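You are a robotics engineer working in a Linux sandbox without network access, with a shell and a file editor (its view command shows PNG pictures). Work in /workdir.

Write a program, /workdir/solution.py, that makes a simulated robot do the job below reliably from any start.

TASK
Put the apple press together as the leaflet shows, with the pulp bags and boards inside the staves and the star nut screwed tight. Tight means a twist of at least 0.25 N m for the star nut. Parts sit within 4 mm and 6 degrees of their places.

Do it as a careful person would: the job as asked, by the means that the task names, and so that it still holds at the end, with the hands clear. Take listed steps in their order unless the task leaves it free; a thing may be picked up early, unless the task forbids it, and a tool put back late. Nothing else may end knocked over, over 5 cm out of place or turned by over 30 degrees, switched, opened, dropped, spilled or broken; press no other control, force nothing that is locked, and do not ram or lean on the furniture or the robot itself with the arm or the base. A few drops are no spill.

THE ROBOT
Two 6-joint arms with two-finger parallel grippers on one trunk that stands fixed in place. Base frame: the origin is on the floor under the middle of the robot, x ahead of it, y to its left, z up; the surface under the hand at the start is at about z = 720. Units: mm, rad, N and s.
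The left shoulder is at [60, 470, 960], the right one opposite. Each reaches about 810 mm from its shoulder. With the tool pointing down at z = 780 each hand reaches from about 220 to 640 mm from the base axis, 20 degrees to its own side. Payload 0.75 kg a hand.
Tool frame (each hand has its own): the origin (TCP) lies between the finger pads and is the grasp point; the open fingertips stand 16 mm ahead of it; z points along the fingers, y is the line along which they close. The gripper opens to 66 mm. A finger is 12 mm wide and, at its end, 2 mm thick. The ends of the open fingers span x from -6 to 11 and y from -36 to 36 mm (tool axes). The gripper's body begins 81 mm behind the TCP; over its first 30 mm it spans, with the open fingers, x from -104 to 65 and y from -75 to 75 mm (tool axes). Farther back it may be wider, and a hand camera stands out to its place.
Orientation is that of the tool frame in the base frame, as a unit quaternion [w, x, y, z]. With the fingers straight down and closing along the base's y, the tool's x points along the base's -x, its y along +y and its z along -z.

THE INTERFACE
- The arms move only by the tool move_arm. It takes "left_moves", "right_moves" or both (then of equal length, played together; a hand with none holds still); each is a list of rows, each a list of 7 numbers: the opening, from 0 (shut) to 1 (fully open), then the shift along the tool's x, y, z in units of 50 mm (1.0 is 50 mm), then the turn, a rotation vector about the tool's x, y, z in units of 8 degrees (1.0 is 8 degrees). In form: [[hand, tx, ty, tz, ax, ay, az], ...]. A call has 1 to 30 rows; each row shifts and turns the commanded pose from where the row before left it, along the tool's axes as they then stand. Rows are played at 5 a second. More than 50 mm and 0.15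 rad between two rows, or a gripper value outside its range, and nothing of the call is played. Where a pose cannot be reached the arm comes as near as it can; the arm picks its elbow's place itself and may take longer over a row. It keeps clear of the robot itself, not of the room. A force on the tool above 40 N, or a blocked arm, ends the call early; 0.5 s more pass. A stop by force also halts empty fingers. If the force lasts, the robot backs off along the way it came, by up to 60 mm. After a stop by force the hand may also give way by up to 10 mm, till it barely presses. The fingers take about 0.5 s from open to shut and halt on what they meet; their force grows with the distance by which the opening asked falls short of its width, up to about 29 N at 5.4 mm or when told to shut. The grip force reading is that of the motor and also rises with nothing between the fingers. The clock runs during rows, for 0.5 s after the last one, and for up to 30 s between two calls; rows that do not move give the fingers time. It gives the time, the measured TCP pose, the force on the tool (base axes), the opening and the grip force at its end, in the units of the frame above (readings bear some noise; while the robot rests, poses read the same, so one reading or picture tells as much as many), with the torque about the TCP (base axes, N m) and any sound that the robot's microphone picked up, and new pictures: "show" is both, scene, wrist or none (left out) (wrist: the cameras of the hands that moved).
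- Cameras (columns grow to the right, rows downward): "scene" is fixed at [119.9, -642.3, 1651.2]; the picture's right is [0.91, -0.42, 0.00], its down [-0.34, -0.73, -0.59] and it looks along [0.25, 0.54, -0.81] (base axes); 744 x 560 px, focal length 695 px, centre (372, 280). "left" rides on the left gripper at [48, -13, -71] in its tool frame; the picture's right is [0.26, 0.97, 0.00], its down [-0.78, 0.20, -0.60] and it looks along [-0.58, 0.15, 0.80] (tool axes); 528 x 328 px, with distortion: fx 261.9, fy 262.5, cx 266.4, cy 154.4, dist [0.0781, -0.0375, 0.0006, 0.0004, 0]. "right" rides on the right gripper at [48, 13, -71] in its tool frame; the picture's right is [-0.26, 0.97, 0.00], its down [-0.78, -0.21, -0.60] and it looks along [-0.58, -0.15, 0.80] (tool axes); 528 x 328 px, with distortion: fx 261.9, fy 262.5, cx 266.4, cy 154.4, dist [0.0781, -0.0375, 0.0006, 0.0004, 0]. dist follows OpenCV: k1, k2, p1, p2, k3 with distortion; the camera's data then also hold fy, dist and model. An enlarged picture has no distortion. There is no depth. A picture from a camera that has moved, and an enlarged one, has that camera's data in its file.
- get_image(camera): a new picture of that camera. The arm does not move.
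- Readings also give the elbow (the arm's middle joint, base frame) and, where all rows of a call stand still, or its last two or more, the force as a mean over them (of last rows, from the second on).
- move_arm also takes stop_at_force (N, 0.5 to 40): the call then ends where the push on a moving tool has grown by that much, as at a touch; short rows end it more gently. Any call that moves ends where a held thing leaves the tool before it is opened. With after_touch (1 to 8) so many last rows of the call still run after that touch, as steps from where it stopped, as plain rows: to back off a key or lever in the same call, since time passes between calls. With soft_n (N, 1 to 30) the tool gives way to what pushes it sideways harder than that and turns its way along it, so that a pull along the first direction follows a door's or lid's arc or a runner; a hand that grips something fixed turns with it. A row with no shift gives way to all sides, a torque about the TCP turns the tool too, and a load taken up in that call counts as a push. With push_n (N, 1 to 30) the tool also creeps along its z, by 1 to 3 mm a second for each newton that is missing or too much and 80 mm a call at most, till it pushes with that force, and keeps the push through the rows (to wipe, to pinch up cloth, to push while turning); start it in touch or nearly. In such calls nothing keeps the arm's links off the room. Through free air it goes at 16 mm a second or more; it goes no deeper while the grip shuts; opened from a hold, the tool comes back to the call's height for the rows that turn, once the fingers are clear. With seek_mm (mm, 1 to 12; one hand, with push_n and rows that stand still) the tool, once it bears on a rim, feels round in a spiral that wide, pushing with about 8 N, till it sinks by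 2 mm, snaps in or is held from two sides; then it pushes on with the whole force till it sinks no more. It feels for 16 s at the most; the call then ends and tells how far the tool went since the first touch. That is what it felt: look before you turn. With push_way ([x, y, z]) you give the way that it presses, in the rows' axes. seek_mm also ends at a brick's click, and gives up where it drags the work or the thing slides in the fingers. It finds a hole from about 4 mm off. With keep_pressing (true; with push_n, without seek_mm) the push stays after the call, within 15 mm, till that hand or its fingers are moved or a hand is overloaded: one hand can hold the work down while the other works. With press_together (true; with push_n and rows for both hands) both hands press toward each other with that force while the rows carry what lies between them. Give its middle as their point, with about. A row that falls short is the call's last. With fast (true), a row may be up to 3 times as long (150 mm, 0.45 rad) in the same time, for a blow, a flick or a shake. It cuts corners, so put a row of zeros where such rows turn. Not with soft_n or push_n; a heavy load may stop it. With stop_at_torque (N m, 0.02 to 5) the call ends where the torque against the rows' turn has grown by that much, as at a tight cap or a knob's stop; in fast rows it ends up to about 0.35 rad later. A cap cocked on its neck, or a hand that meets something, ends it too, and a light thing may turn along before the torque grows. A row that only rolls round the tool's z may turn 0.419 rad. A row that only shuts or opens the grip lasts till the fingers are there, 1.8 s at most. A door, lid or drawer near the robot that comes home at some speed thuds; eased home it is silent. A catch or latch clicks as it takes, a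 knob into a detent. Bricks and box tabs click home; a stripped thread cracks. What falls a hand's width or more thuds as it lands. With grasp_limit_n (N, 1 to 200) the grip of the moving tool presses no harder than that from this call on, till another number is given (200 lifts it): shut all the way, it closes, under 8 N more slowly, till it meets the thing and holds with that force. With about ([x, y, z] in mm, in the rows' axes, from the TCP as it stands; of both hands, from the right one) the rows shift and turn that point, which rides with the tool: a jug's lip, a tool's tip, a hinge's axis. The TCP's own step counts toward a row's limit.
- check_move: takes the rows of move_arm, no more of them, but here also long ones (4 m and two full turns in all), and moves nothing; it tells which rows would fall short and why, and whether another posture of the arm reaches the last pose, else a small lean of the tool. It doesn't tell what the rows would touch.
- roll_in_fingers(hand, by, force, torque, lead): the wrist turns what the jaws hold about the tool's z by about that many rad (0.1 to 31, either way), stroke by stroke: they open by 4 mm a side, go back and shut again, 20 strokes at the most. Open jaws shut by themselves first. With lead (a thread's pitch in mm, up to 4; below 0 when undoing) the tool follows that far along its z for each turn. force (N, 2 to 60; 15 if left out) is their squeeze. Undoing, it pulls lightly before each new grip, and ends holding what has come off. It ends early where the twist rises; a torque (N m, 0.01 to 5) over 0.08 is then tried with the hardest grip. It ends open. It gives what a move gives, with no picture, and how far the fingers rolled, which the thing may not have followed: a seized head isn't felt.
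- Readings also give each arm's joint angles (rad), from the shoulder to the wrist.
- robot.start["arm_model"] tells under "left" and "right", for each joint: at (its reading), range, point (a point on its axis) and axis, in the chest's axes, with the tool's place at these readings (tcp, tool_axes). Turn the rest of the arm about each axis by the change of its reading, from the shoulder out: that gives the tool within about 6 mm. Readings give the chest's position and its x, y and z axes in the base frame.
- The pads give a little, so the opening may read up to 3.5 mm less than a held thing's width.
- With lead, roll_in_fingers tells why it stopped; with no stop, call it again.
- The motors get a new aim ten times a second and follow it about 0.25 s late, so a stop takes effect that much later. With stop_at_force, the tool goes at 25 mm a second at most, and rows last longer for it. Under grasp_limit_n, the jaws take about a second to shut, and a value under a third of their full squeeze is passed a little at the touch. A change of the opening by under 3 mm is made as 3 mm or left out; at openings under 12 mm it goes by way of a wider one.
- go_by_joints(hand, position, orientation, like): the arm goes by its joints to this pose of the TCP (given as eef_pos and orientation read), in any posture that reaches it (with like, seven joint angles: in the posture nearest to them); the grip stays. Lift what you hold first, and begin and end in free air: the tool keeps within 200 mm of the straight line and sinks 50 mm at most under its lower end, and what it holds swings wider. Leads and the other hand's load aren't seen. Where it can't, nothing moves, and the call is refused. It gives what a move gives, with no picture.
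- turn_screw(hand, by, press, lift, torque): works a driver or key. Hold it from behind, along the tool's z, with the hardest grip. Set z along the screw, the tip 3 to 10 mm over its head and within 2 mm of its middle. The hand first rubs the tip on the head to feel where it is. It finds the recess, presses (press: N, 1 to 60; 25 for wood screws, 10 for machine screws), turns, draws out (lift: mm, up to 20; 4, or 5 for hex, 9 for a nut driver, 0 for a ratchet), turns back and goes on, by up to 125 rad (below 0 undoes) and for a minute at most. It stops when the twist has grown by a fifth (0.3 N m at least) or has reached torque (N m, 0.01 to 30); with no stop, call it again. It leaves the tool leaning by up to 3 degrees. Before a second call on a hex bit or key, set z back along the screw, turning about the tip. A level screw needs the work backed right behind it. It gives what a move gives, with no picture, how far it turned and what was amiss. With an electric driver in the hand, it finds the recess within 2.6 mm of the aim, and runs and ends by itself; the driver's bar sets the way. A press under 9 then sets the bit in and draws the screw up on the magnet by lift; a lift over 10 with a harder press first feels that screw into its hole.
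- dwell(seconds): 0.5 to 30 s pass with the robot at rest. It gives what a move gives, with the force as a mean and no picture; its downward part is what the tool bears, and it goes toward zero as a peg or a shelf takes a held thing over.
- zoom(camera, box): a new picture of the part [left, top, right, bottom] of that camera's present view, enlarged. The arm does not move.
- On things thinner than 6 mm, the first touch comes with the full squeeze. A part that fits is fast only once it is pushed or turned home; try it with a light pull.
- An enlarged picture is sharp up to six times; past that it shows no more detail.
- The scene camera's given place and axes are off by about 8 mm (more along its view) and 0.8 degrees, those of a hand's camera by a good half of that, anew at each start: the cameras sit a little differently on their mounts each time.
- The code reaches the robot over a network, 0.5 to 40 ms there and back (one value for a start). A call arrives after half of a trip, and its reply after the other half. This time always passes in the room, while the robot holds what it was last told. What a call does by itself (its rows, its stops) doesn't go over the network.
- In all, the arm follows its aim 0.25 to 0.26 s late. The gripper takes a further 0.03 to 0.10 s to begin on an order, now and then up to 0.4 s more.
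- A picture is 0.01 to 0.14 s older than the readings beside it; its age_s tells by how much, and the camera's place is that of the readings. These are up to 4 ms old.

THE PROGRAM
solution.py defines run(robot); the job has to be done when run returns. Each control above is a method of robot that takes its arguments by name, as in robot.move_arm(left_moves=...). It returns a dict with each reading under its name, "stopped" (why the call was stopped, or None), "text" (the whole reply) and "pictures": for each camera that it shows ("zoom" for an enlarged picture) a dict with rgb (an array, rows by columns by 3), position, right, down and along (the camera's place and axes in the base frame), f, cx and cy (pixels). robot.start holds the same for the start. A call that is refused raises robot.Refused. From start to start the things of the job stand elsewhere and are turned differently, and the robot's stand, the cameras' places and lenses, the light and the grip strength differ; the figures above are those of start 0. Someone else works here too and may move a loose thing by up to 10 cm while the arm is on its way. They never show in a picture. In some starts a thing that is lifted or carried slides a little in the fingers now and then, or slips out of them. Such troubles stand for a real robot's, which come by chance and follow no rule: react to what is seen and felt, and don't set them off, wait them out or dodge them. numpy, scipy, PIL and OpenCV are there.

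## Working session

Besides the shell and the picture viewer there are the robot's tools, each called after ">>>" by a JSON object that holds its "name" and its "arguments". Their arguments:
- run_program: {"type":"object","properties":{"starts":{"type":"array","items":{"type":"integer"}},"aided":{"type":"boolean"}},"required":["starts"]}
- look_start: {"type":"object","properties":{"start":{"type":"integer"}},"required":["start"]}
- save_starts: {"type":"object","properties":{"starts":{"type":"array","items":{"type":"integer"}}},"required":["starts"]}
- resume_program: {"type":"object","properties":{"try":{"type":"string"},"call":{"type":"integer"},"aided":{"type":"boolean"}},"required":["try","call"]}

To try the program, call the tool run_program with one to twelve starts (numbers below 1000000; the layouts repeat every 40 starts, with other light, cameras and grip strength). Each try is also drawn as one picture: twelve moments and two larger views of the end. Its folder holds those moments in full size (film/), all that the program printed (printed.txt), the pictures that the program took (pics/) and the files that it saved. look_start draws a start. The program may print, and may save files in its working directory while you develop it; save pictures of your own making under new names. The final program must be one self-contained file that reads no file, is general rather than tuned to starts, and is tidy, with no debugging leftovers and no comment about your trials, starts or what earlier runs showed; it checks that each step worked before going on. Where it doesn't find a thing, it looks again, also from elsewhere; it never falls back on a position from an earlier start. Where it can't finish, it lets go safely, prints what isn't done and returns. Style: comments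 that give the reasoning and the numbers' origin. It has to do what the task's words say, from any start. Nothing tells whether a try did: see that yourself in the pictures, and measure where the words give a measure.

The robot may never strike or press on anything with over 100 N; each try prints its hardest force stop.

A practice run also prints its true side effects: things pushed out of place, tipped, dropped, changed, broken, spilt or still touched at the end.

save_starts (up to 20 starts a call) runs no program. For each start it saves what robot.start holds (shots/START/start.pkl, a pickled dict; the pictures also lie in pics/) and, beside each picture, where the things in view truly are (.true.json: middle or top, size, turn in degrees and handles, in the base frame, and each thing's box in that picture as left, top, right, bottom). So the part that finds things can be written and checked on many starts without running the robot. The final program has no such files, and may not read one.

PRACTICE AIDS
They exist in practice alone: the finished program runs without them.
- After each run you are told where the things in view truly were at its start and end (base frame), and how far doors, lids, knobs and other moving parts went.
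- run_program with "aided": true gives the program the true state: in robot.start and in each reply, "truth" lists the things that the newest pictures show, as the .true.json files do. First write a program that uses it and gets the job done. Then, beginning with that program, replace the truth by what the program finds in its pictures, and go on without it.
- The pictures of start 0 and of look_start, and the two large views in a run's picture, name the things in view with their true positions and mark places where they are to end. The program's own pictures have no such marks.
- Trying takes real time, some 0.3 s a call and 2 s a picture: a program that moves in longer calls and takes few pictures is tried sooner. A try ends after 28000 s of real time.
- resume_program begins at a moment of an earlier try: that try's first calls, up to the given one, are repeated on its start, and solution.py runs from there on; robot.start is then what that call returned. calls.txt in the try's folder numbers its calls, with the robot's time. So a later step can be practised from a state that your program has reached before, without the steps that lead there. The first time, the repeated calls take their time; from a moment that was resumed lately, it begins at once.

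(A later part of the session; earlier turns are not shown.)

```bash
cd /workdir; cat src/p75_hands.py
```

```text
# ---------------------------------------------------------------- handling

PRESS = 16.0        # mm by which a command may lead a thing that is held up; the soft arm then presses with 10 to 20 N


class Lost(Exception):
    """A thing is not where it was thought to be, on the table or in the hand."""

    def __init__(self, thing):
        super().__init__(f"a {thing.kind.name} is not where it was")
        self.thing = thing


def misfit(thing, T):
    """How far (mm, degrees) a thing is from a pose, or from the nearest that its symmetry makes the same."""
    D = inv(T) @ thing.T
    period = GRASPS[thing.kind].period
    twist = 0 if thing.kind in (BLOCK, WASHER, NUT) else math.degrees(wrap(heading(D), period))
    off = thing.middle - apply(T, thing.kind.mesh.middle)
    off[2] = max(abs(off[2]) - 2.5, 0)      # what it rests on sets its height, which pictures tell to 2.5 mm
    return np.array([np.linalg.norm(off), math.hypot(lean(D), twist)])


def wound(T, nut, angle):
    """The pose T as it is carried along when a nut at the pose `nut` is turned clockwise down its thread."""
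    x, y = nut[:2, 3]
    return shift(x, y, -PITCH * angle / (2 * math.pi)) @ turn(Z, -angle) @ shift(-x, -y) @ T


class Hands(Planner):
    """Taking things up and putting them down, under the eyes of all three cameras."""

    def __init__(self, robot):
        super().__init__(robot)
        self.sighted = {}       # each camera's pose when it was last corrected by the pan

    # Looking.

    def sees(self, camera, thing):
        return self.in_sight(camera.T, camera, samples(thing), self.bodies(but=[thing]) + self.robot_solids())

    def pictures_of(self, thing):
        """New pictures from those cameras that have a thing in sight, each first corrected by the pan if it can be."""
        pictures = []
        for camera in self.cameras:
            if self.sees(camera, thing) > 0.2:
                fresh = camera in self.sighted and apart(camera.T, self.sighted[camera])[0] < 10
                if (thing is not self.pan and not fresh and self.sees(camera, self.pan) > 0.2
                        and self.sight_pan([self.picture(camera, samples(self.pan))])):
                    self.sighted[camera] = camera.T
                pictures.append(self.picture(camera, samples(thing), 14))
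        return pictures

    def look(self, thing, doubts, about=None, least=LIKE_ENOUGH - 0.05):
        """Fit a thing anew, allowing that it has moved by each of `doubts` in turn.  Returns whether it was seen.

        A wider doubt wins only by a clearly better fit, as it gives more room to a false one.
        """
        pictures = self.pictures_of(thing)
        if not pictures:
            return False
        before, best = self.belief.P.copy(), (least - 0.05, None, None)
        for doubt in doubts:
            thing.loosen(doubt, about)
            fit = self.fit(thing, pictures)
            if fit.likeness > best[0] + 0.05:
                best = fit.likeness, fit, self.belief.P
            self.belief.P = before.copy()
            if fit.likeness > 0.5 and fit.surprise < 4.5:
                break
        if best[1]:
            self.belief.P = best[2]
            best[1].accept()
        return bool(best[1])

    def look_in_hand(self, arm):
        """See how a thing sits in the fingers now: it can slide along the pads and turn between them."""
        thing = arm.load
        doubts = [spread((1, 0.2, 1), (0.3, 1.5, 0.3)), spread((4, 0.5, 4), (1.5, 6, 1.5)), spread((8, 1, 8), (4, 18, 4))]
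        if arm.dropped:
            raise Lost(thing)
        return self.look(thing, doubts, arm.tool @ shift(*PAD))

    def check_pan(self):
        """The pan stands free, so it may have been shifted with all that is in it."""
        shares = {camera: self.sees(camera, self.pan) for camera in self.cameras}
        # Filled, it shows mostly faint edges: its likeness is then about 0.3, and under 0.1 if it is 3 mm off.
        if self.look(self.pan, [spread((mm, mm, 0), (0, 0, mm / 2)) for mm in (0.15, 3, 14)], least=0.2):
            self.sighted.update({camera: camera.T for camera in shares if shares[camera] > 0.2})
        elif max(shares.values()) > 0.5:
            raise Lost(self.pan)

    def watch(self, arm, points, postures, thing, anew=False):
        """Have the other hand's camera on these points of a thing, well clear of these postures of this arm.

        A held thing turns most easily about the line along which the fingers close, which shows best along that line.
        """
        other, closing = self.other(arm), arm.tool_at(postures[0])[:3, 1]
        avoid = Placed([s for q in postures for s in arm.with_load(q)])
        screens = arm.solids(postures[0])
        eye = other.camera.T
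        if (not anew and np.linalg.norm(eye[:3, 3] - points.mean(0)) < 400 and abs(eye[:3, 2] @ closing) > 0.4
                and Placed(other.solids()).gap(avoid, 40) >= 40
                and self.in_sight(eye, other.camera, points, self.bodies([thing]) + screens + other.solids()) > 0.7):
            return

        def cost(T, _):
            sameness = np.maximum(0, 1 - np.linalg.norm(T[:, :3, 3] - eye[:3, 3], axis=1) / 150)
            return -2.5 * np.abs(T[:, :3, 2] @ closing) + 5 * anew * sameness

        for share, far in ((0.85, 340), (0.6, 430), (0.35, 600)):
            q = self.viewpoint(other, points, (210, far), (10, 60), cost, share, [thing], avoid, screens)
            way = q is not None and self.route(other, other.q, q)
            if way:
                return other.follow(other.through(way))
        self.go(other, HOME)

    # Taking.

    def approach(self, arm, T):
        """Go to a tool pose, the other arm drawing back if it stands too near."""
        q, other = arm.joints_for(T), self.other(arm)
        if Placed(arm.with_load(q)).gap(Placed(other.solids()), 35) < 35:
            self.go(other, HOME)
        self.go(arm, q)

    def bring(self, arm, T, onward, point, within, tries):
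        """Home in on the tool pose T till a point (tool axes) is so near its line towards the pose `onward`.

        Returns how near it came.
        """
        way = unit(onward[:3, 3] - T[:3, 3])
        for k in range(tries + 1):
            miss = apply(arm.tool, point) - apply(T, point)
            aside = np.linalg.norm(np.cross(miss, way))
            if (aside < within * (1 + 0.25 * max(k - 3, 0)) and abs(miss @ way) < 2.5) or k == tries:
                return aside
            arm.home_in(T, onward)

    def reach(self, transfer):
        """Bring the open fingers round a thing.  Returns False if it is no longer where the plan took it to be."""
        arm, thing = transfer.arm, transfer.source.thing
        opening = min(transfer.width + 2 * transfer.source.room, FULL_OPENING)
        if abs(arm.opening - opening) > 3:
            arm.set_opening(opening)
        arm.anchor()
        self.approach(arm, thing.T @ transfer.grasp @ shift(z=-BACK))
        planned = thing.T
        if not self.look(thing, [spread((1, 1, 0.3), (0.3, 0.3, 1)), spread((6, 6, 1), (1, 1, 8))]):
            raise Lost(thing)
        if (np.array(apart(thing.T, planned)) > (6, 8)).any():
            return False
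        tool = thing.T @ transfer.grasp
        # The hand is put in line while its fingertips are still short of the thing, and once more round it.
        for short, within in ((26, 1.5), (0, 2.0)):
            arm.glide(tool @ shift(z=-short), speed=0.35)
            self.bring(arm, tool @ shift(z=-short), tool @ shift(z=10), PAD, within, 3)
        return True

    def take(self, transfer):
        arm, berth, thing = transfer.arm, transfer.source, transfer.source.thing
        if not self.reach(transfer):
            return False
        if not arm.pinch(transfer.width):
            self.let_go(arm, transfer.width + 2 * berth.room)
            raise Lost(thing)
        self.hold(arm, thing)
        # Pinched askew, it may or may not turn square to the pads.
        askew = math.degrees(math.acos(np.abs(transfer.grasp[:3, 1]).max()))
        thing.loosen(spread(0, (0, 0, 0.6 * askew)), thing.T @ pose(apply(transfer.grasp, PAD)))
        arm.glide(*[w @ arm.tool for w in berth.way], speed=0.35)
        return True

    def hold(self, arm, thing):
        """The pads centre the thing and turn it square to them; along them it may be anywhere near."""
        arm.load, arm.gripped = thing, arm.width
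        thing.put(thing.T, spread(0, 0), arm)
        thing.loosen(spread((2, 1.2, 2), (1.5, 3, 2)), arm.tool @ shift(*PAD))

    # Putting down.

    def let_go(self, arm, opening):
        if arm.load:
            arm.load.put(arm.load.T, spread(1, 1))
        arm.load = None
        arm.set_opening(opening)
        arm.glide(arm.tool @ shift(z=-BACK), gain=0)

    def arrive(self, transfer):
        """Bring the held thing to just over the mouth of its berth.  Returns False if the plan no longer holds."""
        arm, berth, thing = transfer.arm, transfer.target, transfer.arm.load

        def tool(way):
            return way @ transfer.goal @ inv(thing.local)

        def steady():
            """Whether the thing is seen, and sits in the fingers much as the plan took it to."""
            if not self.look_in_hand(arm):
                self.watch(arm, points, postures, thing, anew=True)
                if not self.look_in_hand(arm):
                    raise Lost(thing)
            return (np.array(apart(inv(thing.local), transfer.grasp)) < (4, 4)).all()

        low, high = berth.way[0], berth.way[-1]
        postures = [arm.joints_for(tool(w)) for w in berth.way + [shift(z=60) @ high]]
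        postures += self.sweep(arm, tool(np.eye(4)), transfer.goal, berth.stroke)
        points = np.r_[samples(thing, low @ transfer.goal), samples(thing, high @ transfer.goal)]
        self.watch(arm, points, postures, thing)
        self.check_pan()
        if (np.array(apart(self.pan.T, berth.landmark)) > (5, 4)).any():
            return False
        if berth.seat:
            transfer.goal = self.pan.T @ inv(berth.landmark) @ transfer.goal
        self.approach(arm, tool(high))
        if not steady():
            return False
        arm.glide(*[tool(w) for w in berth.way[::-1]], speed=0.35, gain=0.4)
        within = berth.seat.within if berth.seat else 3
        if steady() and self.bring(arm, tool(low), tool(np.eye(4)), thing.local[:3, 3], within, 6) < within + 1.2:
            return True
        arm.glide(*[w @ inv(low) @ arm.tool for w in berth.way[1:]], speed=0.35, gain=0)
        return False

    def sink(self, arm, goal, height):
        """Push the held thing down, by its command, till it would be so high over the pose `goal` or is held up."""
        while True:
            left = arm.load.T[2, 3] - goal[2, 3] - height
            step = min(left, PRESS - arm.lead)
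            if step > 1:
                arm.nudge(*[-Z * s for s in np.linspace(0, step, math.ceil(step / 3) + 1)[1:]])
            if step <= 1 or step == left:
                return arm.load.T[2, 3] - goal[2, 3]

    def enter(self, arm, goal, mouth):
        """Get the held thing through the mouth of its seat.  Returns whether it went in.

        Where it catches, the soft arm presses it on the rim with some 7 N while a small circle finds the opening.
        """
        height = self.sink(arm, goal, max(mouth - 11, 0))
        for radius in (2.5, 3.5):
            if height > mouth - 5.5:
                arm.nudge(*[radius * (rot(Z * rad(a)) @ X) for a in range(0, 361, 45)], np.zeros(3))
                height = arm.load.T[2, 3] - goal[2, 3]
        return height <= mouth - 5.5

    def sweep(self, arm, T, nut, angle):
        """Postures all through a stroke from the tool pose T, and drawn back from those."""
        return [arm.joints_for(wound(T, nut, a) @ shift(z=z))
                for a in np.arange(0, angle + 0.01, rad(30)) for z in (0, -BACK)]

    def wind(self, arm, T, nut, angle, pace=7, **options):
        """Take the tool from pose T round a nut at that pose, at so many degrees a row."""
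        poses = [wound(T, nut, angle * share) for share in eased(abs(angle) / rad(pace))]
        arm.follow(list(arm.joints_for(np.array(poses))), **options)

    def deliver(self, transfer, leeway):
        """Put the held thing down within `leeway` (mm, degrees) of its berth.  Returns False if it is still held."""
        if not self.arrive(transfer):
            return False
        arm, berth, thing, goal = transfer.arm, transfer.target, transfer.arm.load, transfer.goal
        mouth = berth.seat.mouth if berth.seat else 0
        if not mouth or self.enter(arm, goal, mouth):
            # Pressed hard, the arm would give way sideways and drag the thing along.
            if self.sink(arm, goal, -1.0) > 2.5 and mouth:
                self.sink(arm, goal, -2.0)
            if berth.stroke:
                self.wind(arm, shift(z=-2) @ goal @ inv(thing.local), goal, berth.stroke, gain=0)
            if self.look_in_hand(arm) and (misfit(thing, goal) < leeway).all():
                self.let_go(arm, arm.gripped + 1 + 2 * berth.room)
                return True
        rise = shift(z=goal[2, 3] - thing.T[2, 3])
        arm.glide(*[w @ rise @ arm.tool for w in berth.way], speed=0.3, gain=0)
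        return False
```

```bash
cd /workdir; cat src/p50_arm.py
```

```text
# -------------------------------------------------------------------- arms

COUNT = 2 * math.pi / 4096      # the joints' readings come in these steps
# How far the links may truly stand from the readings: for good (rad), by their weight (rad per N m),
# changing as the arm moves (rad), and all together (mm).  These make up the "some millimetres and
# 2 to 6 degrees" of the robot's description.
OFFSET_DOUBT = np.radians([1.2, 1.0, 1.0, 3.0, 2.2, 3.0])
SAG_DOUBT = np.radians([0, 0.03, 0.04, 0.35, 0.25, 0])
PLAY_DOUBT = np.array([0.7, 0.8, 0.9, 1.5, 1.5, 1.5]) * 1e-3
BASE_DOUBT = np.array([3.5, 3.5, 3.0])
# How far a joint stops short of its command (rad), measured by moving each way in free air: friction,
# the friction that comes with the load (per N m), and the give under the load (per N m).
FRICTION = np.array([2.0, 4.0, 8.0, 4.0, 4.0, 2.0]) * 1e-3
LOAD_FRICTION = np.array([0, 1.25, 0, 0, 0, 0]) * 1e-3
DROOP = np.array([0, 2.5, 1.8, 9.0, 9.0, 0]) * 1e-3
ROW_MM, ROW_RAD = 50.0, rad(8)      # the units of a row


class Interrupted(Exception):
    """A move of this arm was ended early by the robot."""

    def __init__(self, arm, why):
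        super().__init__(why)
        self.arm = arm


def read_joints(reply, name):
    return np.round(np.delete(reply[name + "_joint angles"], 2) / COUNT) * COUNT


def eased(length):
    """Fractions of a way of `length` full rows, one for each row, starting and ending slowly."""
    n = 1
    while True:
        k = np.arange(n)
        steps = np.minimum(1, np.minimum((k + 1) / 2.5, (n - k) / 3.5))
        if steps.sum() >= length:
            return np.cumsum(steps) / steps.sum()
        n += 1


class Arm:
    """One arm: where it truly is, and how to bring it to a true pose in spite of its soft joints."""

    def __init__(self, robot, belief, name, both):
        self.robot, self.belief, self.name, self.both = robot, belief, name, both
        self.sign = 1 if name == "right" else -1
        self.errors = np.zeros(27)          # offset, sag, play and rounding of each joint; shift of the whole arm
        self.doubt = np.r_[OFFSET_DOUBT, SAG_DOUBT, PLAY_DOUBT, [0.3 * COUNT] * 6, BASE_DOUBT]
        self.block = belief.join(self, self.doubt)
        self.reading = self.aim = self.goal = read_joints(robot.start, name)
        self.command = forward(self.sign, self.aim)
        self.width, self.opening = robot.start[name + "_width"], FULL_OPENING
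        self.reply, self.cached = robot.start, None
        self.load, self.gripped = None, 0.0     # what it holds, and the opening read on taking that
        self.way = np.zeros(6)              # -1 to 1: which way each joint last went
        self.trim = np.zeros((2, 6))        # what the lag was lately seen to be beyond the above, each way
        self.camera = Camera(belief, name, robot.start["pictures"][name], self)

    # Where it is.

    def correct(self, d):
        self.errors = self.errors + d
        self.cached = None

    def bend(self, q):
        """True joint angles less their readings, near the posture q."""
        offset, sag, play = self.errors[:18].reshape(3, 6)
        return offset + sag * weight_torques(self.sign, q) + play

    def frames_at(self, q):
        return [shift(*self.errors[24:]) @ F for F in link_frames(self.sign, q)]

    def tool_at(self, q):
        return shift(*self.errors[24:]) @ forward(self.sign, q)

    def joints_for(self, T):
        return inverse(self.sign, shift(*-self.errors[24:]) @ T)

    def state(self):
        if self.cached is None:
            q = self.reading + self.bend(self.reading) + self.errors[18:24]
            self.cached = q, self.tool_at(q)
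        return self.cached

    @property
    def q(self):
        return self.state()[0]

    @property
    def tool(self):
        return self.state()[1]

    T = tool        # as the carrier of a thing

    def twist(self):
        """How the tool's motion about the base origin depends on the errors."""
        J = joint_twists(self.sign, self.q)
        A = np.zeros((6, len(self.belief.P)))
        A[:, self.block] = np.hstack([J, J * weight_torques(self.sign, self.reading), J, J, np.eye(6, 3)])
        return A

    def arrive(self, reading):
        """Take new joint readings; what was learnt of play and rounding fades with the way gone."""
        travel = np.abs(reading - self.reading)
        keep = np.r_[np.ones(12), np.exp(-(travel + 0.1 * travel.sum()) / 0.5), [travel.sum() < 1e-9] * 6, 1, 1, 1]
        self.belief.fade(self.block, keep, self.doubt)
        self.errors = self.errors * keep
        self.reading, self.cached = reading, None

    def solids(self, q=None, opening=None):
        return arm_solids(self.frames_at(self.q if q is None else q), self.width if opening is None else opening)

    def with_load(self, q):
        """The solids of the arm in the posture q, and of what it holds."""
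        return self.solids(q) + (self.load.solids(self.tool_at(q) @ self.load.local) if self.load else [])

    # How it is moved.

    def lag(self, q, way):
        load = weight_torques(self.sign, q)
        usual = way * (FRICTION + LOAD_FRICTION * np.abs(load)) - DROOP * load
        return usual + self.trim[0] * (1 - way) / 2 + self.trim[1] * (1 + way) / 2

    def take(self, reply):
        """Both arms are read from each reply, as one that is left at rest creeps by some millimetres."""
        self.reply = reply
        for arm in self.both:
            arm.width = reply[arm.name + "_width"]
            arm.arrive(read_joints(reply, arm.name))

    def anchor(self):
        """Rows count from the commanded pose, which no reading tells; go_by_joints sets it outright."""
        self.way = np.zeros(6)
        self.trim -= self.trim.mean(0)      # what both ways share is the command's drift, which ends here
        self.aim = self.reading + self.lag(self.reading, self.way)
        T = self.command = forward(self.sign, self.aim)
        x, y, z, w = Rotation.from_matrix(T[:3, :3]).as_quat().tolist()
        self.take(self.robot.go_by_joints(hand=self.name, position=T[:3, 3].tolist(), orientation=[w, x, y, z],
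                                          like=np.insert(self.aim, 2, 0).tolist()))
        self.goal = self.reading

    def rows_to(self, aim):
        """Rows that take the command to these joint angles.  They count to three decimals only."""
        mm, deg = apart(self.command, forward(self.sign, aim))
        if mm > 48 or deg > 8.3:
            return self.rows_to((self.aim + aim) / 2) + self.rows_to(aim)
        step = inv(self.command) @ forward(self.sign, aim)
        row = np.round(np.r_[step[:3, 3] / ROW_MM, rotvec(step) / ROW_RAD], 3)
        self.aim, self.command = aim, moved(self.command, row * np.repeat([ROW_MM, ROW_RAD], 3))
        return [[self.opening / FULL_OPENING] + row.tolist()]

    def rows_through(self, path):
        """Rows for true joint angles, one set a row; each command leads by the joint's expected lag."""
        rows = []
        for q in path:
            goal = q - self.bend(q)
            self.way = np.clip(self.way + (goal - self.goal) / 1e-3, -1, 1)
            self.goal = goal
            rows += self.rows_to(goal + self.lag(goal, self.way))
        return rows

    def send(self, rows, **options):
        for k in range(0, len(rows), 30):
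            self.take(self.robot.move_arm(**{self.name + "_moves": rows[k:k + 30]}, **options))
            if self.reply["stopped"]:
                why = self.reply["stopped"]
                self.anchor()
                raise Interrupted(self, why)

    def follow(self, path, gain=0.5, **options):
        """Go through true joint angles.  That share (`gain`) of the lag left over is allowed for from then on."""
        gone = np.ptp([self.goal + self.bend(self.goal)] + list(path), axis=0) > 4e-3
        self.send(self.rows_through(path), **options)
        miss = np.clip(self.goal - self.reading, -0.012, 0.012) * gone
        for side, way in zip(self.trim, (-1, 1)):
            side += gain * miss * np.where(self.way * way > 0, 1, 0.3)

    def leg(self, q0, q1, speed=1.0):
        """Joint angles, a row apart, straight from q0 to q1."""
        frames = forward(self.sign, np.linspace(q0, q1, 7))
        steps = np.array([apart(a, b) for a, b in zip(frames, frames[1:])]).max(0) * 6
        length = max(steps[0] / 44, steps[1] / 7.8, np.abs(q1 - q0).max() / 0.16)
        return list(q0 + eased(length / speed)[:, None] * (q1 - q0))

    def through(self, postures):
        return [q for a, b in zip(postures, postures[1:]) for q in self.leg(a, b, 0.8 if self.load else 1.0)]

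    def line(self, A, B, speed=1.0):
        """Joint angles, a row apart, that take the tool straight from pose A to pose B."""
        mm, deg = apart(A, B)
        d = difference(B, A)
        return list(self.joints_for(np.array([nudged(A, d * s) for s in eased(max(mm / 44, deg / 7.8) / speed)])))

    def glide(self, *poses, speed=0.5, **options):
        """Take the tool straight through these poses."""
        poses = [self.tool_at(self.goal + self.bend(self.goal))] + list(poses)
        self.follow([q for A, B in zip(poses, poses[1:]) for q in self.line(A, B, speed)], **options)

    def home_in(self, T, onward):
        """Come to pose T once more, every joint from the side that leads on to the pose `onward`.

        A joint that turns back stands still for a while and then slips, so all first draw back together.
        """
        q = self.joints_for(T)
        ahead = self.joints_for(onward) - q
        back = np.where(ahead < 0, 1, -1) * np.maximum(np.abs(ahead) * 8 / apart(T, onward)[0], 5e-3)
        self.follow([q + share * back for share in (1, 1, 0.55, 0.2, 0, 0)])

    def nudge(self, *shifts, **options):
        """Shift the command by each of these from where it is now (base axes).  In touch, its lead is a push."""
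        T = forward(self.sign, self.aim)
        self.send([row for s in shifts for row in self.rows_to(inverse(self.sign, pose(s) @ T))], **options)
        self.goal = self.reading

    @property
    def lead(self):
        """How far (mm) the command lies below the one that would hold the tool where it is in free air."""
        free = self.reading + self.lag(self.reading, self.way)
        return forward(self.sign, free)[2, 3] - forward(self.sign, self.aim)[2, 3]

    def set_opening(self, mm):
        self.opening = min(mm, FULL_OPENING)
        self.send(self.rows_to(self.aim))

    def pinch(self, width):
        """Shut the fingers.  Returns whether they hold something that wide (they give, so it reads a little less)."""
        self.opening = 0
        self.send(self.rows_to(self.aim) * 3)
        return -5 < self.width - width < 3

    @property
    def torque(self):
        """N m about the vertical against a clockwise turn of the tool, with the joints' friction."""
        return self.reply[self.name + "_wrist_torque"][2]

    @property
    def dropped(self):
        return self.load is not None and self.width < self.gripped - 5
```

```bash
cd /workdir; cat src/p45_pictures.py; cat dev/harness.py dev/h_job.py dev/t_job.py dev/mk.sh dev/t_res.py
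```

```text
# ---------------------------------------------------------------- pictures

BINS = 8        # directions of edges that are told apart
# Each material's range of log(red / green), log(blue / green) and log(brightness), in sun and shade, once the
# camera's colour cast is taken off so that the table's first two come to TABLE_TINT.
COLOURS = {"red": ((0.8, 9), (-9, 9), (0, 9)),
           "oak": ((0.28, 0.68), (-2.2, -0.42), (0, 9)),
           "beech": ((0.19, 0.5), (-1.2, -0.26), (3.6, 9)),
           "walnut": ((0.28, 0.7), (-0.9, -0.18), (0, 4.55)),
           "cream": ((0.03, 0.18), (-0.75, -0.12), (3.8, 9)),
           "grey": ((-0.05, 0.12), (-0.2, 0.05), (3.9, 9)),
           "black": ((-0.12, 0.2), (-0.25, 0.18), (0, 4.45)),
           "white": ((-0.06, 0.12), (-0.16, 0.06), (4.8, 9)),
           "blue": ((-0.4, -0.03), (-0.12, 0.3), (3.7, 9))}
TABLE_TINT = np.array([-0.13, 0.07])
GRAIN = np.float32(1 / 160)     # what is worked out for every pixel is kept in one byte, in steps of this


def packed(values):
    return cv2.convertScaleAbs(values.reshape(len(values), -1), alpha=1 / float(GRAIN)).reshape(values.shape)


class Picture:
    """An enlarged (and so undistorted) picture.  While `frozen` is None its camera has not moved since."""

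    def __init__(self, camera, data, robot_solids):
        self.camera, self.rgb = camera, data["rgb"]
        self.given_f = data["f"]
        self.centre = np.array([data["cx"], data["cy"]], float) - 0.5     # pixel centres are whole numbers here
        self.size = np.array(self.rgb.shape[1::-1])
        self.robot_solids = robot_solids
        self.frozen = None
        self.maps = {}
        # The square root evens out the grain and the contrast between light and shade.
        self.image = cv2.GaussianBlur(np.sqrt(self.rgb.astype(np.float32) + 6), (0, 0), 0.8)
        if camera.cast is None:
            tints = self.tints(np.zeros(2))
            table = self.fitting(tints, "blue") > 0.9
            if table.mean() > 0.08:
                camera.cast = np.median(tints[:2, table], 1) - TABLE_TINT

    @property
    def T(self):
        return self.camera.T if self.frozen is None else self.frozen

    @property
    def f(self):
        return self.given_f * (1 + self.camera.scale)

    def freeze(self):
        self.frozen = self.T
        return self

    def pixels(self, points):
        """Where points (in the camera's axes) show."""
        return points[..., :2] / np.maximum(points[..., 2:], 1.0) * self.f + self.centre

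    def shows(self, points, border=3):
        uv = self.pixels(points)
        return (points[..., 2] > 20) & ((uv > border) & (uv < self.size - 1 - border)).all(-1)

    def edges_at(self, uv, bins, blur):
        """How clearly (0 to about 1) an edge across each of these directions runs within `blur` px of each place."""
        if 0 not in self.maps:
            self.maps[0] = packed(oriented_edges(self.image))
        if blur not in self.maps:
            self.maps[blur] = np.array([packed(cv2.GaussianBlur(m * GRAIN, (0, 0), blur) * (blur * 1.6))
                                        for m in self.maps[0]])
        return self.maps[blur][(bins, *self.whole(uv))] * GRAIN

    def tints(self, cast):
        r, g, b = np.moveaxis(2 * np.log(self.image), 2, 0)
        return np.array([r - g - cast[0], b - g - cast[1], (r + g + b) / 3], np.float32)

    @staticmethod
    def fitting(tints, colour):
        fits = 1
        for value, (low, high), soft in zip(tints, COLOURS[colour], (0.05, 0.08, 0.3)):
            fits = fits * np.clip(np.minimum(value - low, high - value) / soft + 0.7, 0, 1)
        return fits

    def colour_at(self, uv, colour, over=1):
        """How well (0 to 1) these places, each taken over a square of so many px, fit a material."""
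        if colour not in self.maps:
            cast = (0, 0) if self.camera.cast is None else self.camera.cast
            self.maps[colour] = packed(self.fitting(self.tints(cast), colour))
        return (self.maps[colour] if over == 1 else cv2.blur(self.maps[colour], (over, over)))[self.whole(uv)] * GRAIN

    def colour_of(self, points, colour):
        """The same for points in the base axes."""
        return self.colour_at(self.pixels(apply(inv(self.T), points)), colour)

    def whole(self, uv):
        """Row and column of the pixels nearest to these places."""
        return tuple(np.clip(uv[..., i] + 0.5, 0, self.size[i] - 1).astype(np.int32) for i in (1, 0))

    def edges_across(self, uv, normals, reach):
        """The four strongest edges within `reach` px along each normal: how far along, and how clear."""
        steps = np.arange(-reach - 1, reach + 1.01, 0.5)
        profile = 0
        for aside in (-1.5, 0, 1.5):
            at = ((uv + aside * normals[:, ::-1] * [-1, 1])[:, None] + steps[:, None] * normals[:, None])
            profile = profile + cv2.remap(self.image, at.astype(np.float32), None, cv2.INTER_LINEAR,
                                          borderMode=cv2.BORDER_REPLICATE)
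        slope = np.linalg.norm(profile[:, 4:] - profile[:, :-4], axis=2) / 3
        before, at, after = slope[:, :-2], slope[:, 1:-1], slope[:, 2:]
        peaks = at * ((at > before) & (at >= after))
        places = steps[3:-3] + 0.25 * (after - before) / np.maximum(2 * at - after - before, 1e-6) * (peaks > 0)
        best = np.argsort(-peaks, 1)[:, :4]
        strength = np.take_along_axis(peaks, best, 1) ** 2
        return np.take_along_axis(places, best, 1), strength / (strength + 0.5)


def oriented_edges(image):
    """Thinned edges of a picture, sorted by the direction of their normal."""
    gx, gy = (cv2.Sobel(image, cv2.CV_32F, *d) / 4 for d in ((1, 0), (0, 1)))
    xx, yy, xy = (cv2.GaussianBlur(p.sum(2), (0, 0), 0.7) for p in (gx * gx, gy * gy, gx * gy))
    energy = cv2.magnitude(xx - yy, 2 * xy)
    double = cv2.phase(xx - yy, 2 * xy)
    ridge = np.clip(2.2 * (energy / (cv2.GaussianBlur(energy, (0, 0), 2.0) + 1e-4) - 1), 0, 1)
    clarity = ridge * energy / (energy + 0.25)
    return np.array([clarity * np.maximum(np.cos(double - 2 * math.pi * k / BINS), 0) ** 3 for k in range(BINS)],
                    np.float32)


def direction_bins(normals):
    return np.round(np.arctan2(normals[..., 1], normals[..., 0]) * BINS / math.pi).astype(int) % BINS


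class Outline:
    """The edges of a mesh at pose T that a picture should show, and how they move with the mesh."""

    def __init__(self, picture, mesh, T, others):
        view = inv(picture.T)
        C = view @ T
        index, self.outer = mesh.edges_from(inv(C)[:3, 3])
        points = apply(C, mesh.points[index])
        seen = picture.shows(points)
        seen[seen] = ~hidden(points[seen], [(mesh, C)] + [(body, view @ at) for body, at in others])
        index, self.outer = index[seen], self.outer[seen]
        points = apply(C, mesh.rounded(index, self.outer, inv(C)[:3, 3]))
        self.uv = picture.pixels(points)
        self.within = picture.pixels(points - 2.5 * mesh.outward[index] @ C[:3, :3].T)
        along = (picture.pixels(points + 0.1 * mesh.tangents[index] @ C[:3, :3].T) - self.uv) * 10
        length = np.linalg.norm(along, axis=1) + 1e-9
        self.normals = along[:, ::-1] * [-1, 1] / length[:, None]
        # Points closer than 4 px tell the same.
        self.weights = np.minimum(1, length * mesh.lengths[index] / 4) * np.where(self.outer, 1.0, mesh.relief)
        slope = np.concatenate([np.broadcast_to(np.eye(2), (len(index), 2, 2)),
                                -(points[:, :2] / points[:, 2:])[..., None]], 2)
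        slope = slope * (picture.f / points[:, 2])[:, None, None] @ C[:3, :3]
        # Pixels for each of: the mesh's shift and turn in its own axes, and the focal length's error.
        self.motion = np.concatenate([slope, np.cross(mesh.points[index][:, None], slope),
                                      (self.uv - picture.centre)[..., None]], 2)
        self.across = np.einsum("ni,nij->nj", self.normals, self.motion)


FROZEN_DOUBT = spread(1.0, 0.2)     # of a camera that has moved on since


class Fit:
    """A thing's pose fitted to the edges in some pictures.  Nothing is believed until accept()."""

    def __init__(self, thing, pictures, others, seed=0):
        self.thing, self.pictures, self.others = thing, pictures, others
        self.mesh, self.start, belief = thing.kind.mesh, thing.T, thing.belief
        back = adjoint(inv(self.start))
        n = 7 * len(pictures)
        # Seven quantities for each picture: the thing's error as seen from that camera, and the lens's.
        vague = np.r_[spread(thing.kind.vague, thing.kind.vague / 2), 1e-4]
        self.A, self.noise = np.zeros((n, len(belief.P))), np.diag(np.tile(vague ** 2, len(pictures)))
        for k, picture in enumerate(pictures):
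            rows = slice(7 * k, 7 * k + 6)
            self.A[rows] = back @ thing.twist()
            if picture.frozen is None:
                self.A[rows] -= back @ picture.camera.twist()
                self.A[7 * k + 6, picture.camera.block.stop - 1] = 1
            else:
                B = adjoint(inv(self.start) @ picture.T)
                self.noise[rows, rows] += B @ np.diag(FROZEN_DOUBT ** 2) @ B.T
        self.prior = self.A @ belief.P @ self.A.T + self.noise
        self.root = np.linalg.cholesky(self.prior + 1e-12 * np.eye(n))
        self.random = np.random.default_rng(seed)
        self.score = self.amount = self.colour = self.surprise = 0.0
        self.delta, self.H, self.b = np.zeros(n), np.zeros((n, n)), np.zeros(n)
        self.search()

    def outlines(self, delta):
        """Each picture's outline of the thing, were its errors these."""
        out = []
        for picture, d in zip(self.pictures, delta.reshape(-1, 7)):
            outline = Outline(picture, self.mesh, moved(self.start, d), self.others + picture.robot_solids)
            outline.uv = outline.uv + outline.motion[..., 6] * d[6]
            out.append(outline)
        return out

    def search(self):
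        """Try many poses that the belief allows on blurred edges, then refine the few best."""
        outlines = self.outlines(self.delta)
        if sum(o.weights.sum() for o in outlines) < 8:
            return
        swing = max(np.sqrt(np.square(o.across @ self.root[7 * k:7 * k + 7]).sum(1).mean())
                    for k, o in enumerate(outlines) if len(o.uv))
        starts = [np.zeros(len(self.delta))]
        if swing > 1.5:
            starts = self.likely_poses(outlines, swing)
        best = max((self.refine(self.root @ z) for z in starts), key=lambda r: r[0])
        _, self.delta, self.H, self.b, self.score, self.colour, self.amount = best
        self.surprise = np.linalg.norm(np.linalg.solve(self.root, self.delta))

    def likely_poses(self, outlines, swing):
        blur = 2 if swing < 7 else 4 if swing < 20 else 7
        slopes = np.concatenate([o.across @ self.root[7 * k:7 * k + 7] for k, o in enumerate(outlines)])
        strength, axes = np.linalg.eigh(slopes.T @ slopes / len(slopes))
        strength, axes = np.sqrt(strength[strength > 0.1]), axes[:, strength > 0.1]     # px for one deviation

        def merit(w, blur):
            total = 0
            for k, (picture, o) in enumerate(zip(self.pictures, outlines)):
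                some = slice(None, None, len(o.uv) // 160 + 1)
                motion = (o.motion[some] @ self.root[7 * k:7 * k + 7] @ axes).astype(np.float32)
                shifts = np.swapaxes(motion @ w.T.astype(np.float32), 1, 2)
                uv, within = (a[some, None].astype(np.float32) + shifts for a in (o.uv, o.within))
                found = (picture.edges_at(uv, direction_bins(o.normals[some])[:, None], blur)
                         + 0.3 * picture.colour_at(within, self.thing.kind.colour))
                total = total + o.weights[some] @ found * some.step
            return total / sum(o.weights.sum() for o in outlines) - 0.004 * np.square(w).sum(1)

        def distinct(w, value, count, px):
            kept = []
            for i in np.argsort(-value)[:300]:
                if len(kept) < count and all(np.linalg.norm((w[i] - k) * strength) > px for k in kept):
                    kept.append(w[i])
            return np.array(kept)

        w = self.random.normal(size=(3000, len(strength))) * np.linspace(0, 2.5, 3000)[:, None] ** 0.5
        w = distinct(w, merit(w, blur), 8, 1.5 * blur)
        for step, blur in ((1.0 * blur, blur), (0.6 * blur, blur), (0.6 * blur, min(blur, 4)), (1.5, 2), (0.8, 2)):
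            tries = w[:, None] + self.random.normal(size=(len(w), 60, w.shape[1])) * np.minimum(
                step / strength / 1.5, 0.7) * np.linspace(0, 1.5, 60)[:, None]
            value = merit(tries.reshape(-1, w.shape[1]), blur).reshape(len(w), 60)
            w, value = tries[np.arange(len(w)), value.argmax(1)], value.max(1)
        good = value > value.max() - 0.1
        return list(distinct(w[good], value[good], 3, 2.5) @ axes.T)

    def refine(self, delta):
        """Pull the outline onto the nearest edges, with a narrowing sense of what is near."""
        n = len(delta)
        for widths in ((3.0, 2.4, 2.0, 1.6), (1.6, 1.2, 1.0, 0.9, 0.9)):
            outlines, base = self.outlines(delta), delta
            found = [p.edges_across(o.uv, o.normals, math.ceil(2.5 * widths[0])) if len(o.uv) else None
                     for p, o in zip(self.pictures, outlines)]
            for width in widths:
                H, b, matched = np.zeros((n, n)), np.zeros(n), 0.0
                for k, (o, edges) in enumerate(zip(outlines, found)):
                    if edges is not None:
                        rows = slice(7 * k, 7 * k + 7)
                        miss = edges[0] - (o.across @ (delta - base)[rows])[:, None]
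                        chance = edges[1] * np.exp(-0.5 * (miss / (1.3 * width)) ** 2)
                        total = chance.sum(1) + 1e-9
                        weight = o.weights * total / (total + 0.15)
                        matched += weight.sum()
                        # Neighbouring points err alike, so each counts as a fifth.
                        weighted = o.across.T * (0.2 * weight / width ** 2)
                        H[rows, rows] = weighted @ o.across
                        b[rows] = weighted @ ((chance * miss).sum(1) / total + o.across @ delta[rows])
                delta = self.prior @ np.linalg.solve(np.eye(n) + H @ self.prior, b)
        amount = sum(o.weights.sum() for o in outlines)
        score = matched / max(amount, 8)
        colour = sum(o.weights @ p.colour_at(o.within, self.thing.kind.colour)
                     for p, o in zip(self.pictures, outlines)) / max(amount, 8)
        unlikely = np.square(np.linalg.solve(self.root, delta)).sum()
        return score + 0.4 * colour - 0.003 * unlikely, delta, H, b, score, colour, amount

    @cached_property
    def likeness(self):
        """How surely (0 to 1) this is the thing: it has its colour, and clear edges in every direction.

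        Wood grain or a board's rim can stand in for the edges of one direction, so the weaker ones count.
        """
        support, amounts = [0.0], [6.0]
        for p, o in zip(self.pictures, self.outlines(self.delta)):
            bins = direction_bins(o.normals)
            clear = np.minimum(p.edges_at(o.uv, bins, 1) / 0.6, 1)
            for k in range(BINS):
                amounts.append(o.weights[bins == k].sum() + 1e-9)
                support.append(o.weights[bins == k] @ clear[bins == k] / amounts[-1])
        order = np.argsort(support)
        share = np.diff(np.minimum(np.cumsum(np.array(amounts)[order]) / sum(amounts), 0.55), prepend=0) / 0.55
        return share @ np.array(support)[order] * min(1.0, 0.4 + 1.5 * self.colour) - 0.001 * self.surprise ** 2

    @property
    def T(self):
        """The pose that accept() would lead to."""
        P = self.thing.belief.P
        gain = P[self.thing.block] @ self.A.T @ np.linalg.inv(np.eye(len(self.b)) + self.H @ self.prior)
        return moved(self.start, gain @ self.b)

    def accept(self):
        self.thing.belief.learn(self.A, self.noise, self.H, self.b)
# ---- dev harness: call counter, log, overlays, checkpoints
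import pickle,time,traceback,os,io,sys
np.set_printoptions(precision=2,suppress=True,linewidth=220)
class Counted:
    def __init__(s,r): s.r=r; s.n=0; s.start=r.start; s.Refused=r.Refused; s.truth=r.start.get('truth'); s.last=r.start
    def __getattr__(s,k):
        f=getattr(s.r,k)
        def g(**kw):
            s.n+=1; r=f(**kw); s.last=r
            if r.get('truth'): s.truth=r['truth']
            if r.get('stopped'): log('STOP',k,r['stopped'])
            return r
        return g
ROB=None; T0=time.time()
def log(*a):
    with open('log.txt','a') as f: print('%4d %5.0f'%(ROB.n if ROB else 0,(ROB.last.get('t') or 0) if ROB else 0),*['%.2f'%x if isinstance(x,float) else x for x in a],file=f)
def _statics():
    d={k:v for k,v in globals().items() if isinstance(v,(type,Kind,Mesh))}
    for k,v in list(d.items()):
        if isinstance(v,Kind): d[k+'.mesh']=v.mesh
    for k in('UNEXPLORED','FINGERS','PALM','LIMBS'):
        for i,v in enumerate(globals()[k]): d[f'{k}{i}']=v
    for i,v in enumerate([s for st in STEPS for s in st]): d[f'SEAT{i}']=v
    d['robot']=ROB; return d
def checkpoint(obj,tag):
    ids={id(v):k for k,v in _statics().items()}
    class P(pickle.Pickler):
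        def persistent_id(s,o): return ids.get(id(o))
    for a in obj.arms: a.reply={k:v for k,v in a.reply.items() if k!='pictures'}
    later,obj.later=getattr(obj,'later',{}),{}
    with open(f'ck_{ROB.n}.pkl','wb') as f: P(f).dump(obj)
    obj.later=later
    log('CHECKPOINT',tag)
def vec(arm,k): return np.array(arm.reply[arm.name+"_"+k])
def restore(path):
    d=_statics()
    class U(pickle.Unpickler):
        def persistent_load(s,k): return d[k]
    ROB.n=int(path.rsplit('_',1)[1][:-4]); return U(open(path,'rb')).load()
def overlay(p,items):
    im=p.rgb.copy()
    for o,col in items:
        for u in o.uv: cv2.circle(im,tuple(int(round(x*16)) for x in u),12,col,-1,cv2.LINE_AA,4)
    return im
_fit=Cell.fit; FITS=[0]
def _logfit(self,thing,pictures):
    f=_fit(self,thing,pictures); FITS[0]+=1; os.makedirs('dbg',exist_ok=True); d=difference(f.T,thing.T)
    log('  fit',FITS[0],thing.kind.name,''.join(p.camera.name[0] for p in pictures),'like %.2f score %.2f col %.2f n %.0f surp %.1f'%(f.likeness,f.score,f.colour,f.amount,f.surprise),'moved',d[:3],np.degrees(d[3:]))
    for p,o in zip(pictures,f.outlines(f.delta)):
        cv2.imwrite('dbg/%04d_%03d_%s_%s.jpg'%(ROB.n,FITS[0],thing.kind.name.split()[0],p.camera.name[0]),overlay(p,[(o,(0,255,0))])[...,::-1])
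    return f
Cell.fit=_logfit
def begin(robot):
    global ROB; ROB=Counted(robot); return ROB
def describe(c):
    for t in c.things:
        if t.kind is not STAVE: log(t.kind.name,centre(t),'z',t.T[2,3],'lean',lean(t.T),'yaw',math.degrees(heading(t.T)))
    for a in c.arms: log(a.name,'off',np.degrees(a.errors[:6]),'base',a.errors[24:],'cast',a.camera.cast)
def logged(cls,name,fmt):
    f=getattr(cls,name)
    def g(self,*a,**k):
        r=f(self,*a,**k); log(name,*fmt(self,r,*a,**k)); return r
    setattr(cls,name,g)
logged(Survey,'candidates',lambda s,r,kind,*a:(kind.name,' | '.join('%.2f (%.0f,%.0f) l%.0f'%(v,*apply(T,kind.mesh.middle)[:2],lean(T)) for v,T in r[:5])))
logged(Survey,'confirm',lambda s,r,things:([t.kind.name for t in things],'false:',[t.kind.name for t in r]))
_cover=Survey.cover
def _savecover(self,*a):
    r=_cover(self,*a); os.makedirs('dbg',exist_ok=True); log('cover',len(r))
    for i,p in enumerate(r): cv2.imwrite('dbg/%04d_cover%02d.jpg'%(ROB.n,i),p.rgb[...,::-1])
    return r
Survey.cover=_savecover
def centre(t): return t.middle
# ---- dev: logging of the job's steps
def _seatname(s): return '%s%d'%(s.kind.name,round(math.degrees(heading(s.local))/30)%12) if s else 'station'
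def rel(th,goal):
    d=difference(th.T,goal); R=goal[:3,:3]; return 'off',R.T@d[:3],np.degrees(R.T@d[3:])
logged(Planner,'order',lambda s,r,kind:[_seatname(x) for x in r])
logged(Planner,'plan',lambda s,r,seat,things,*a:(_seatname(seat),r.arm.name,'held' if r.source.thing.holder else centre(r.source.thing),'->',_seatname(r.target.seat),r.goal[:3,3],'cost',r.cost,'tilt %.0f'%(180-lean(r.grasp)),'w',float(r.width),'way',r.target.way[-1][:3,3]))
logged(Hands,'take',lambda s,r,t:(r,'width',float(t.arm.width),'of',float(t.width)))
logged(Hands,'arrive',lambda s,r,t:(r,*rel(t.arm.load,t.goal),'grasp off %.1f mm %.1f deg'%apart(inv(t.arm.load.local),t.grasp)))
logged(Hands,'enter',lambda s,r,arm,goal,m:(r,*rel(arm.load,goal),'F',vec(arm,'wrist_force')))
logged(Hands,'deliver',lambda s,r,t,*a:(r,*rel(t.source.thing,t.goal)))
logged(Hands,'sink',lambda s,r,arm,goal,h:(h,*rel(arm.load,goal),'F',vec(arm,'wrist_force')))
_br=Hands.bring
def _logbr(s,arm,T,on,pt,*a):
    m=lambda:T[:3,:3].T@(apply(arm.tool,pt)-apply(T,pt)); b=m(); n=ROB.n; r=_br(s,arm,T,on,pt,*a); log('bring (tool axes)',b,'->',m(),ROB.n-n); return r
Hands.bring=_logbr
def truth_of(c,th):
    r=ROB.get_image(camera='scene'); tr=r.get('truth') or []; key=dict(bag='bag',board='board',stave='stave').get(th.kind.name,th.kind.name)
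    T=[t for t in tr if key in t['name']]; pn=[t for t in tr if 'pan' in t['name']]
    if not T or not pn: return None
    P=shift(*pn[0]['centre'][:2],720)@turn(Z,rad(pn[0]['yaw']))@shift(0,11); near=apply(inv(c.pan.T),centre(th)); t=min(T,key=lambda t:np.linalg.norm(apply(inv(P),t['centre'])-near))
    d=apply(inv(P),t['centre'])-near
    return (d,t['yaw']-pn[0]['yaw'],t['tilt']) if np.linalg.norm(d)<25 else None
_fill=Job.fill
def _logfill(s,seat):
    _fill(s,seat); th=[t for t in s.things if t.seat is seat][0]
    log('FILLED',_seatname(seat),'misfit %.1f mm %.1f deg'%tuple(misfit(th,s.pan.T@seat.local)),*(['truth-belief',truth_of(s,th)] if ROB.truth else [])); checkpoint(s,_seatname(seat))
Job.fill=_logfill
_fa=Job.find_again
def _logfa(s,th): log('LOST',th.kind.name,centre(th),'held' if th.holder else ''); _fa(s,th); log('FOUND',th.kind.name,centre(th),'lean',lean(th.T))
Job.find_again=_logfa
def adopt(c):
    "an old checkpoint becomes a Job"
    c.__class__=Job
    for k,v in dict(later={},sighted={},tight=False,cameras=[c.scene]+[a.camera for a in c.arms]).items(): c.__dict__.setdefault(k,v)
    for t in c.things+[c.probe]: t.__dict__.setdefault('seat',None); t.__dict__.setdefault('carrier',t.__dict__.pop('holder',None))
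    c.__dict__.setdefault('turned',0.); c.__dict__.setdefault('friction',[.15])
    for a in c.arms: a.both=c.arms; a.__dict__.setdefault('gripped',0.); a.__dict__.setdefault('command',forward(a.sign,a.aim))
    return c
_lg=Hands.let_go
def _loglg(s,arm,o):
    if not arm.load: log('let go of nothing, width',float(arm.width))
    _lg(s,arm,o)
Hands.let_go=_loglg
def sounds(arm): return [l for l in arm.reply['text'].splitlines() if 'sound' in l.lower() or 'hear' in l.lower()]
logged(Job,'follow_nut',lambda s,r,nut:(r,'yaw',math.degrees(heading(nut.T)),'lean',lean(nut.T),'pan',s.pan.T[:2,3],math.degrees(heading(s.pan.T))))
logged(Job,'screw',lambda s,r,nut:(r,))
_wi=Hands.wind
def _logwi(s,arm,T,n,a,*p,**k):
    try: _wi(s,arm,T,n,a,*p,**k)
    finally: log('wind %.0f got %.1f'%(math.degrees(a),math.degrees(heading(T@inv(arm.tool)))),'F',vec(arm,'wrist_force'),'T',vec(arm,'wrist_torque'),'w',float(arm.width),sounds(arm))
Hands.wind=_logwi
_cg=Counted.__getattr__
def _cget(s,k):
    f=_cg(s,k)
    def g(**kw):
        r=f(**kw); x=[l for l in r.get('text','').splitlines() if 'sound' in l.lower() or 'heard' in l.lower()]
        if x: log('SOUND',x)
        return r
    return g
Counted.__getattr__=_cget
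_ro=Cell.route
def _logro(s,arm,q0,q1,*a):
    g=[Placed(arm.with_load(q)).gap(Placed(s.other(arm).with_load(s.other(arm).q)),40) for q in(q0,q1)]
    if min(g)<25: log('CLOSE to other arm',arm.name,np.array(g))
    return _ro(s,arm,q0,q1,*a)
Cell.route=_logro
_sv=Survey.survey
def _logsv(s): _sv(s); describe(s); checkpoint(s,"surveyed")
Survey.survey=_logsv
def finish(c,work):
    for step in (work,c.withdraw):
        try: step()
        except Exception: log(traceback.format_exc()); print('FAILED',traceback.format_exc().splitlines()[-1])
    print('calls',ROB.n,'real',round(time.time()-T0),'cpu',round(time.process_time()),'undone:',c.undone())
def run(robot):
    c=Job(begin(robot)); finish(c,c.work)
#!/bin/bash
# dev/mk.sh 'checkpoint glob' UPTO [tail]
echo "CK='/workdir/runs/$1'; UPTO=$2" > /tmp/ck.py
cd /workdir && python dev/build.py dev/harness.py dev/h_job.py /tmp/ck.py dev/t_res.py $3
# resume: the checkpoint is chosen by matching the robot's readings
import glob
def pick(robot,pattern):
    for f in sorted(glob.glob(pattern),reverse=True):
        c=restore(f)
        if all(np.abs(a.reading-read_joints(robot.start,a.name)).max()<.01 for a in c.arms): log('restored',f); return adopt(c)
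    c=adopt(restore(sorted(glob.glob(pattern))[-1])); log('readings differ')
    for a in c.arms: a.take(robot.start); a.anchor()
    return c
def run(robot):
    r=begin(robot); c=pick(robot,CK)
    try:
        for kind in dict.fromkeys(step[0].kind for step in STEPS[:UPTO]): c.put_in(kind)
    except Exception: log(traceback.format_exc()); print('FAILED',traceback.format_exc().splitlines()[-1])
    print('calls',r.n,'real',round(time.time()-T0),'cpu',round(time.process_time()),'seated',sum(t.seat is not None for t in c.things))
```

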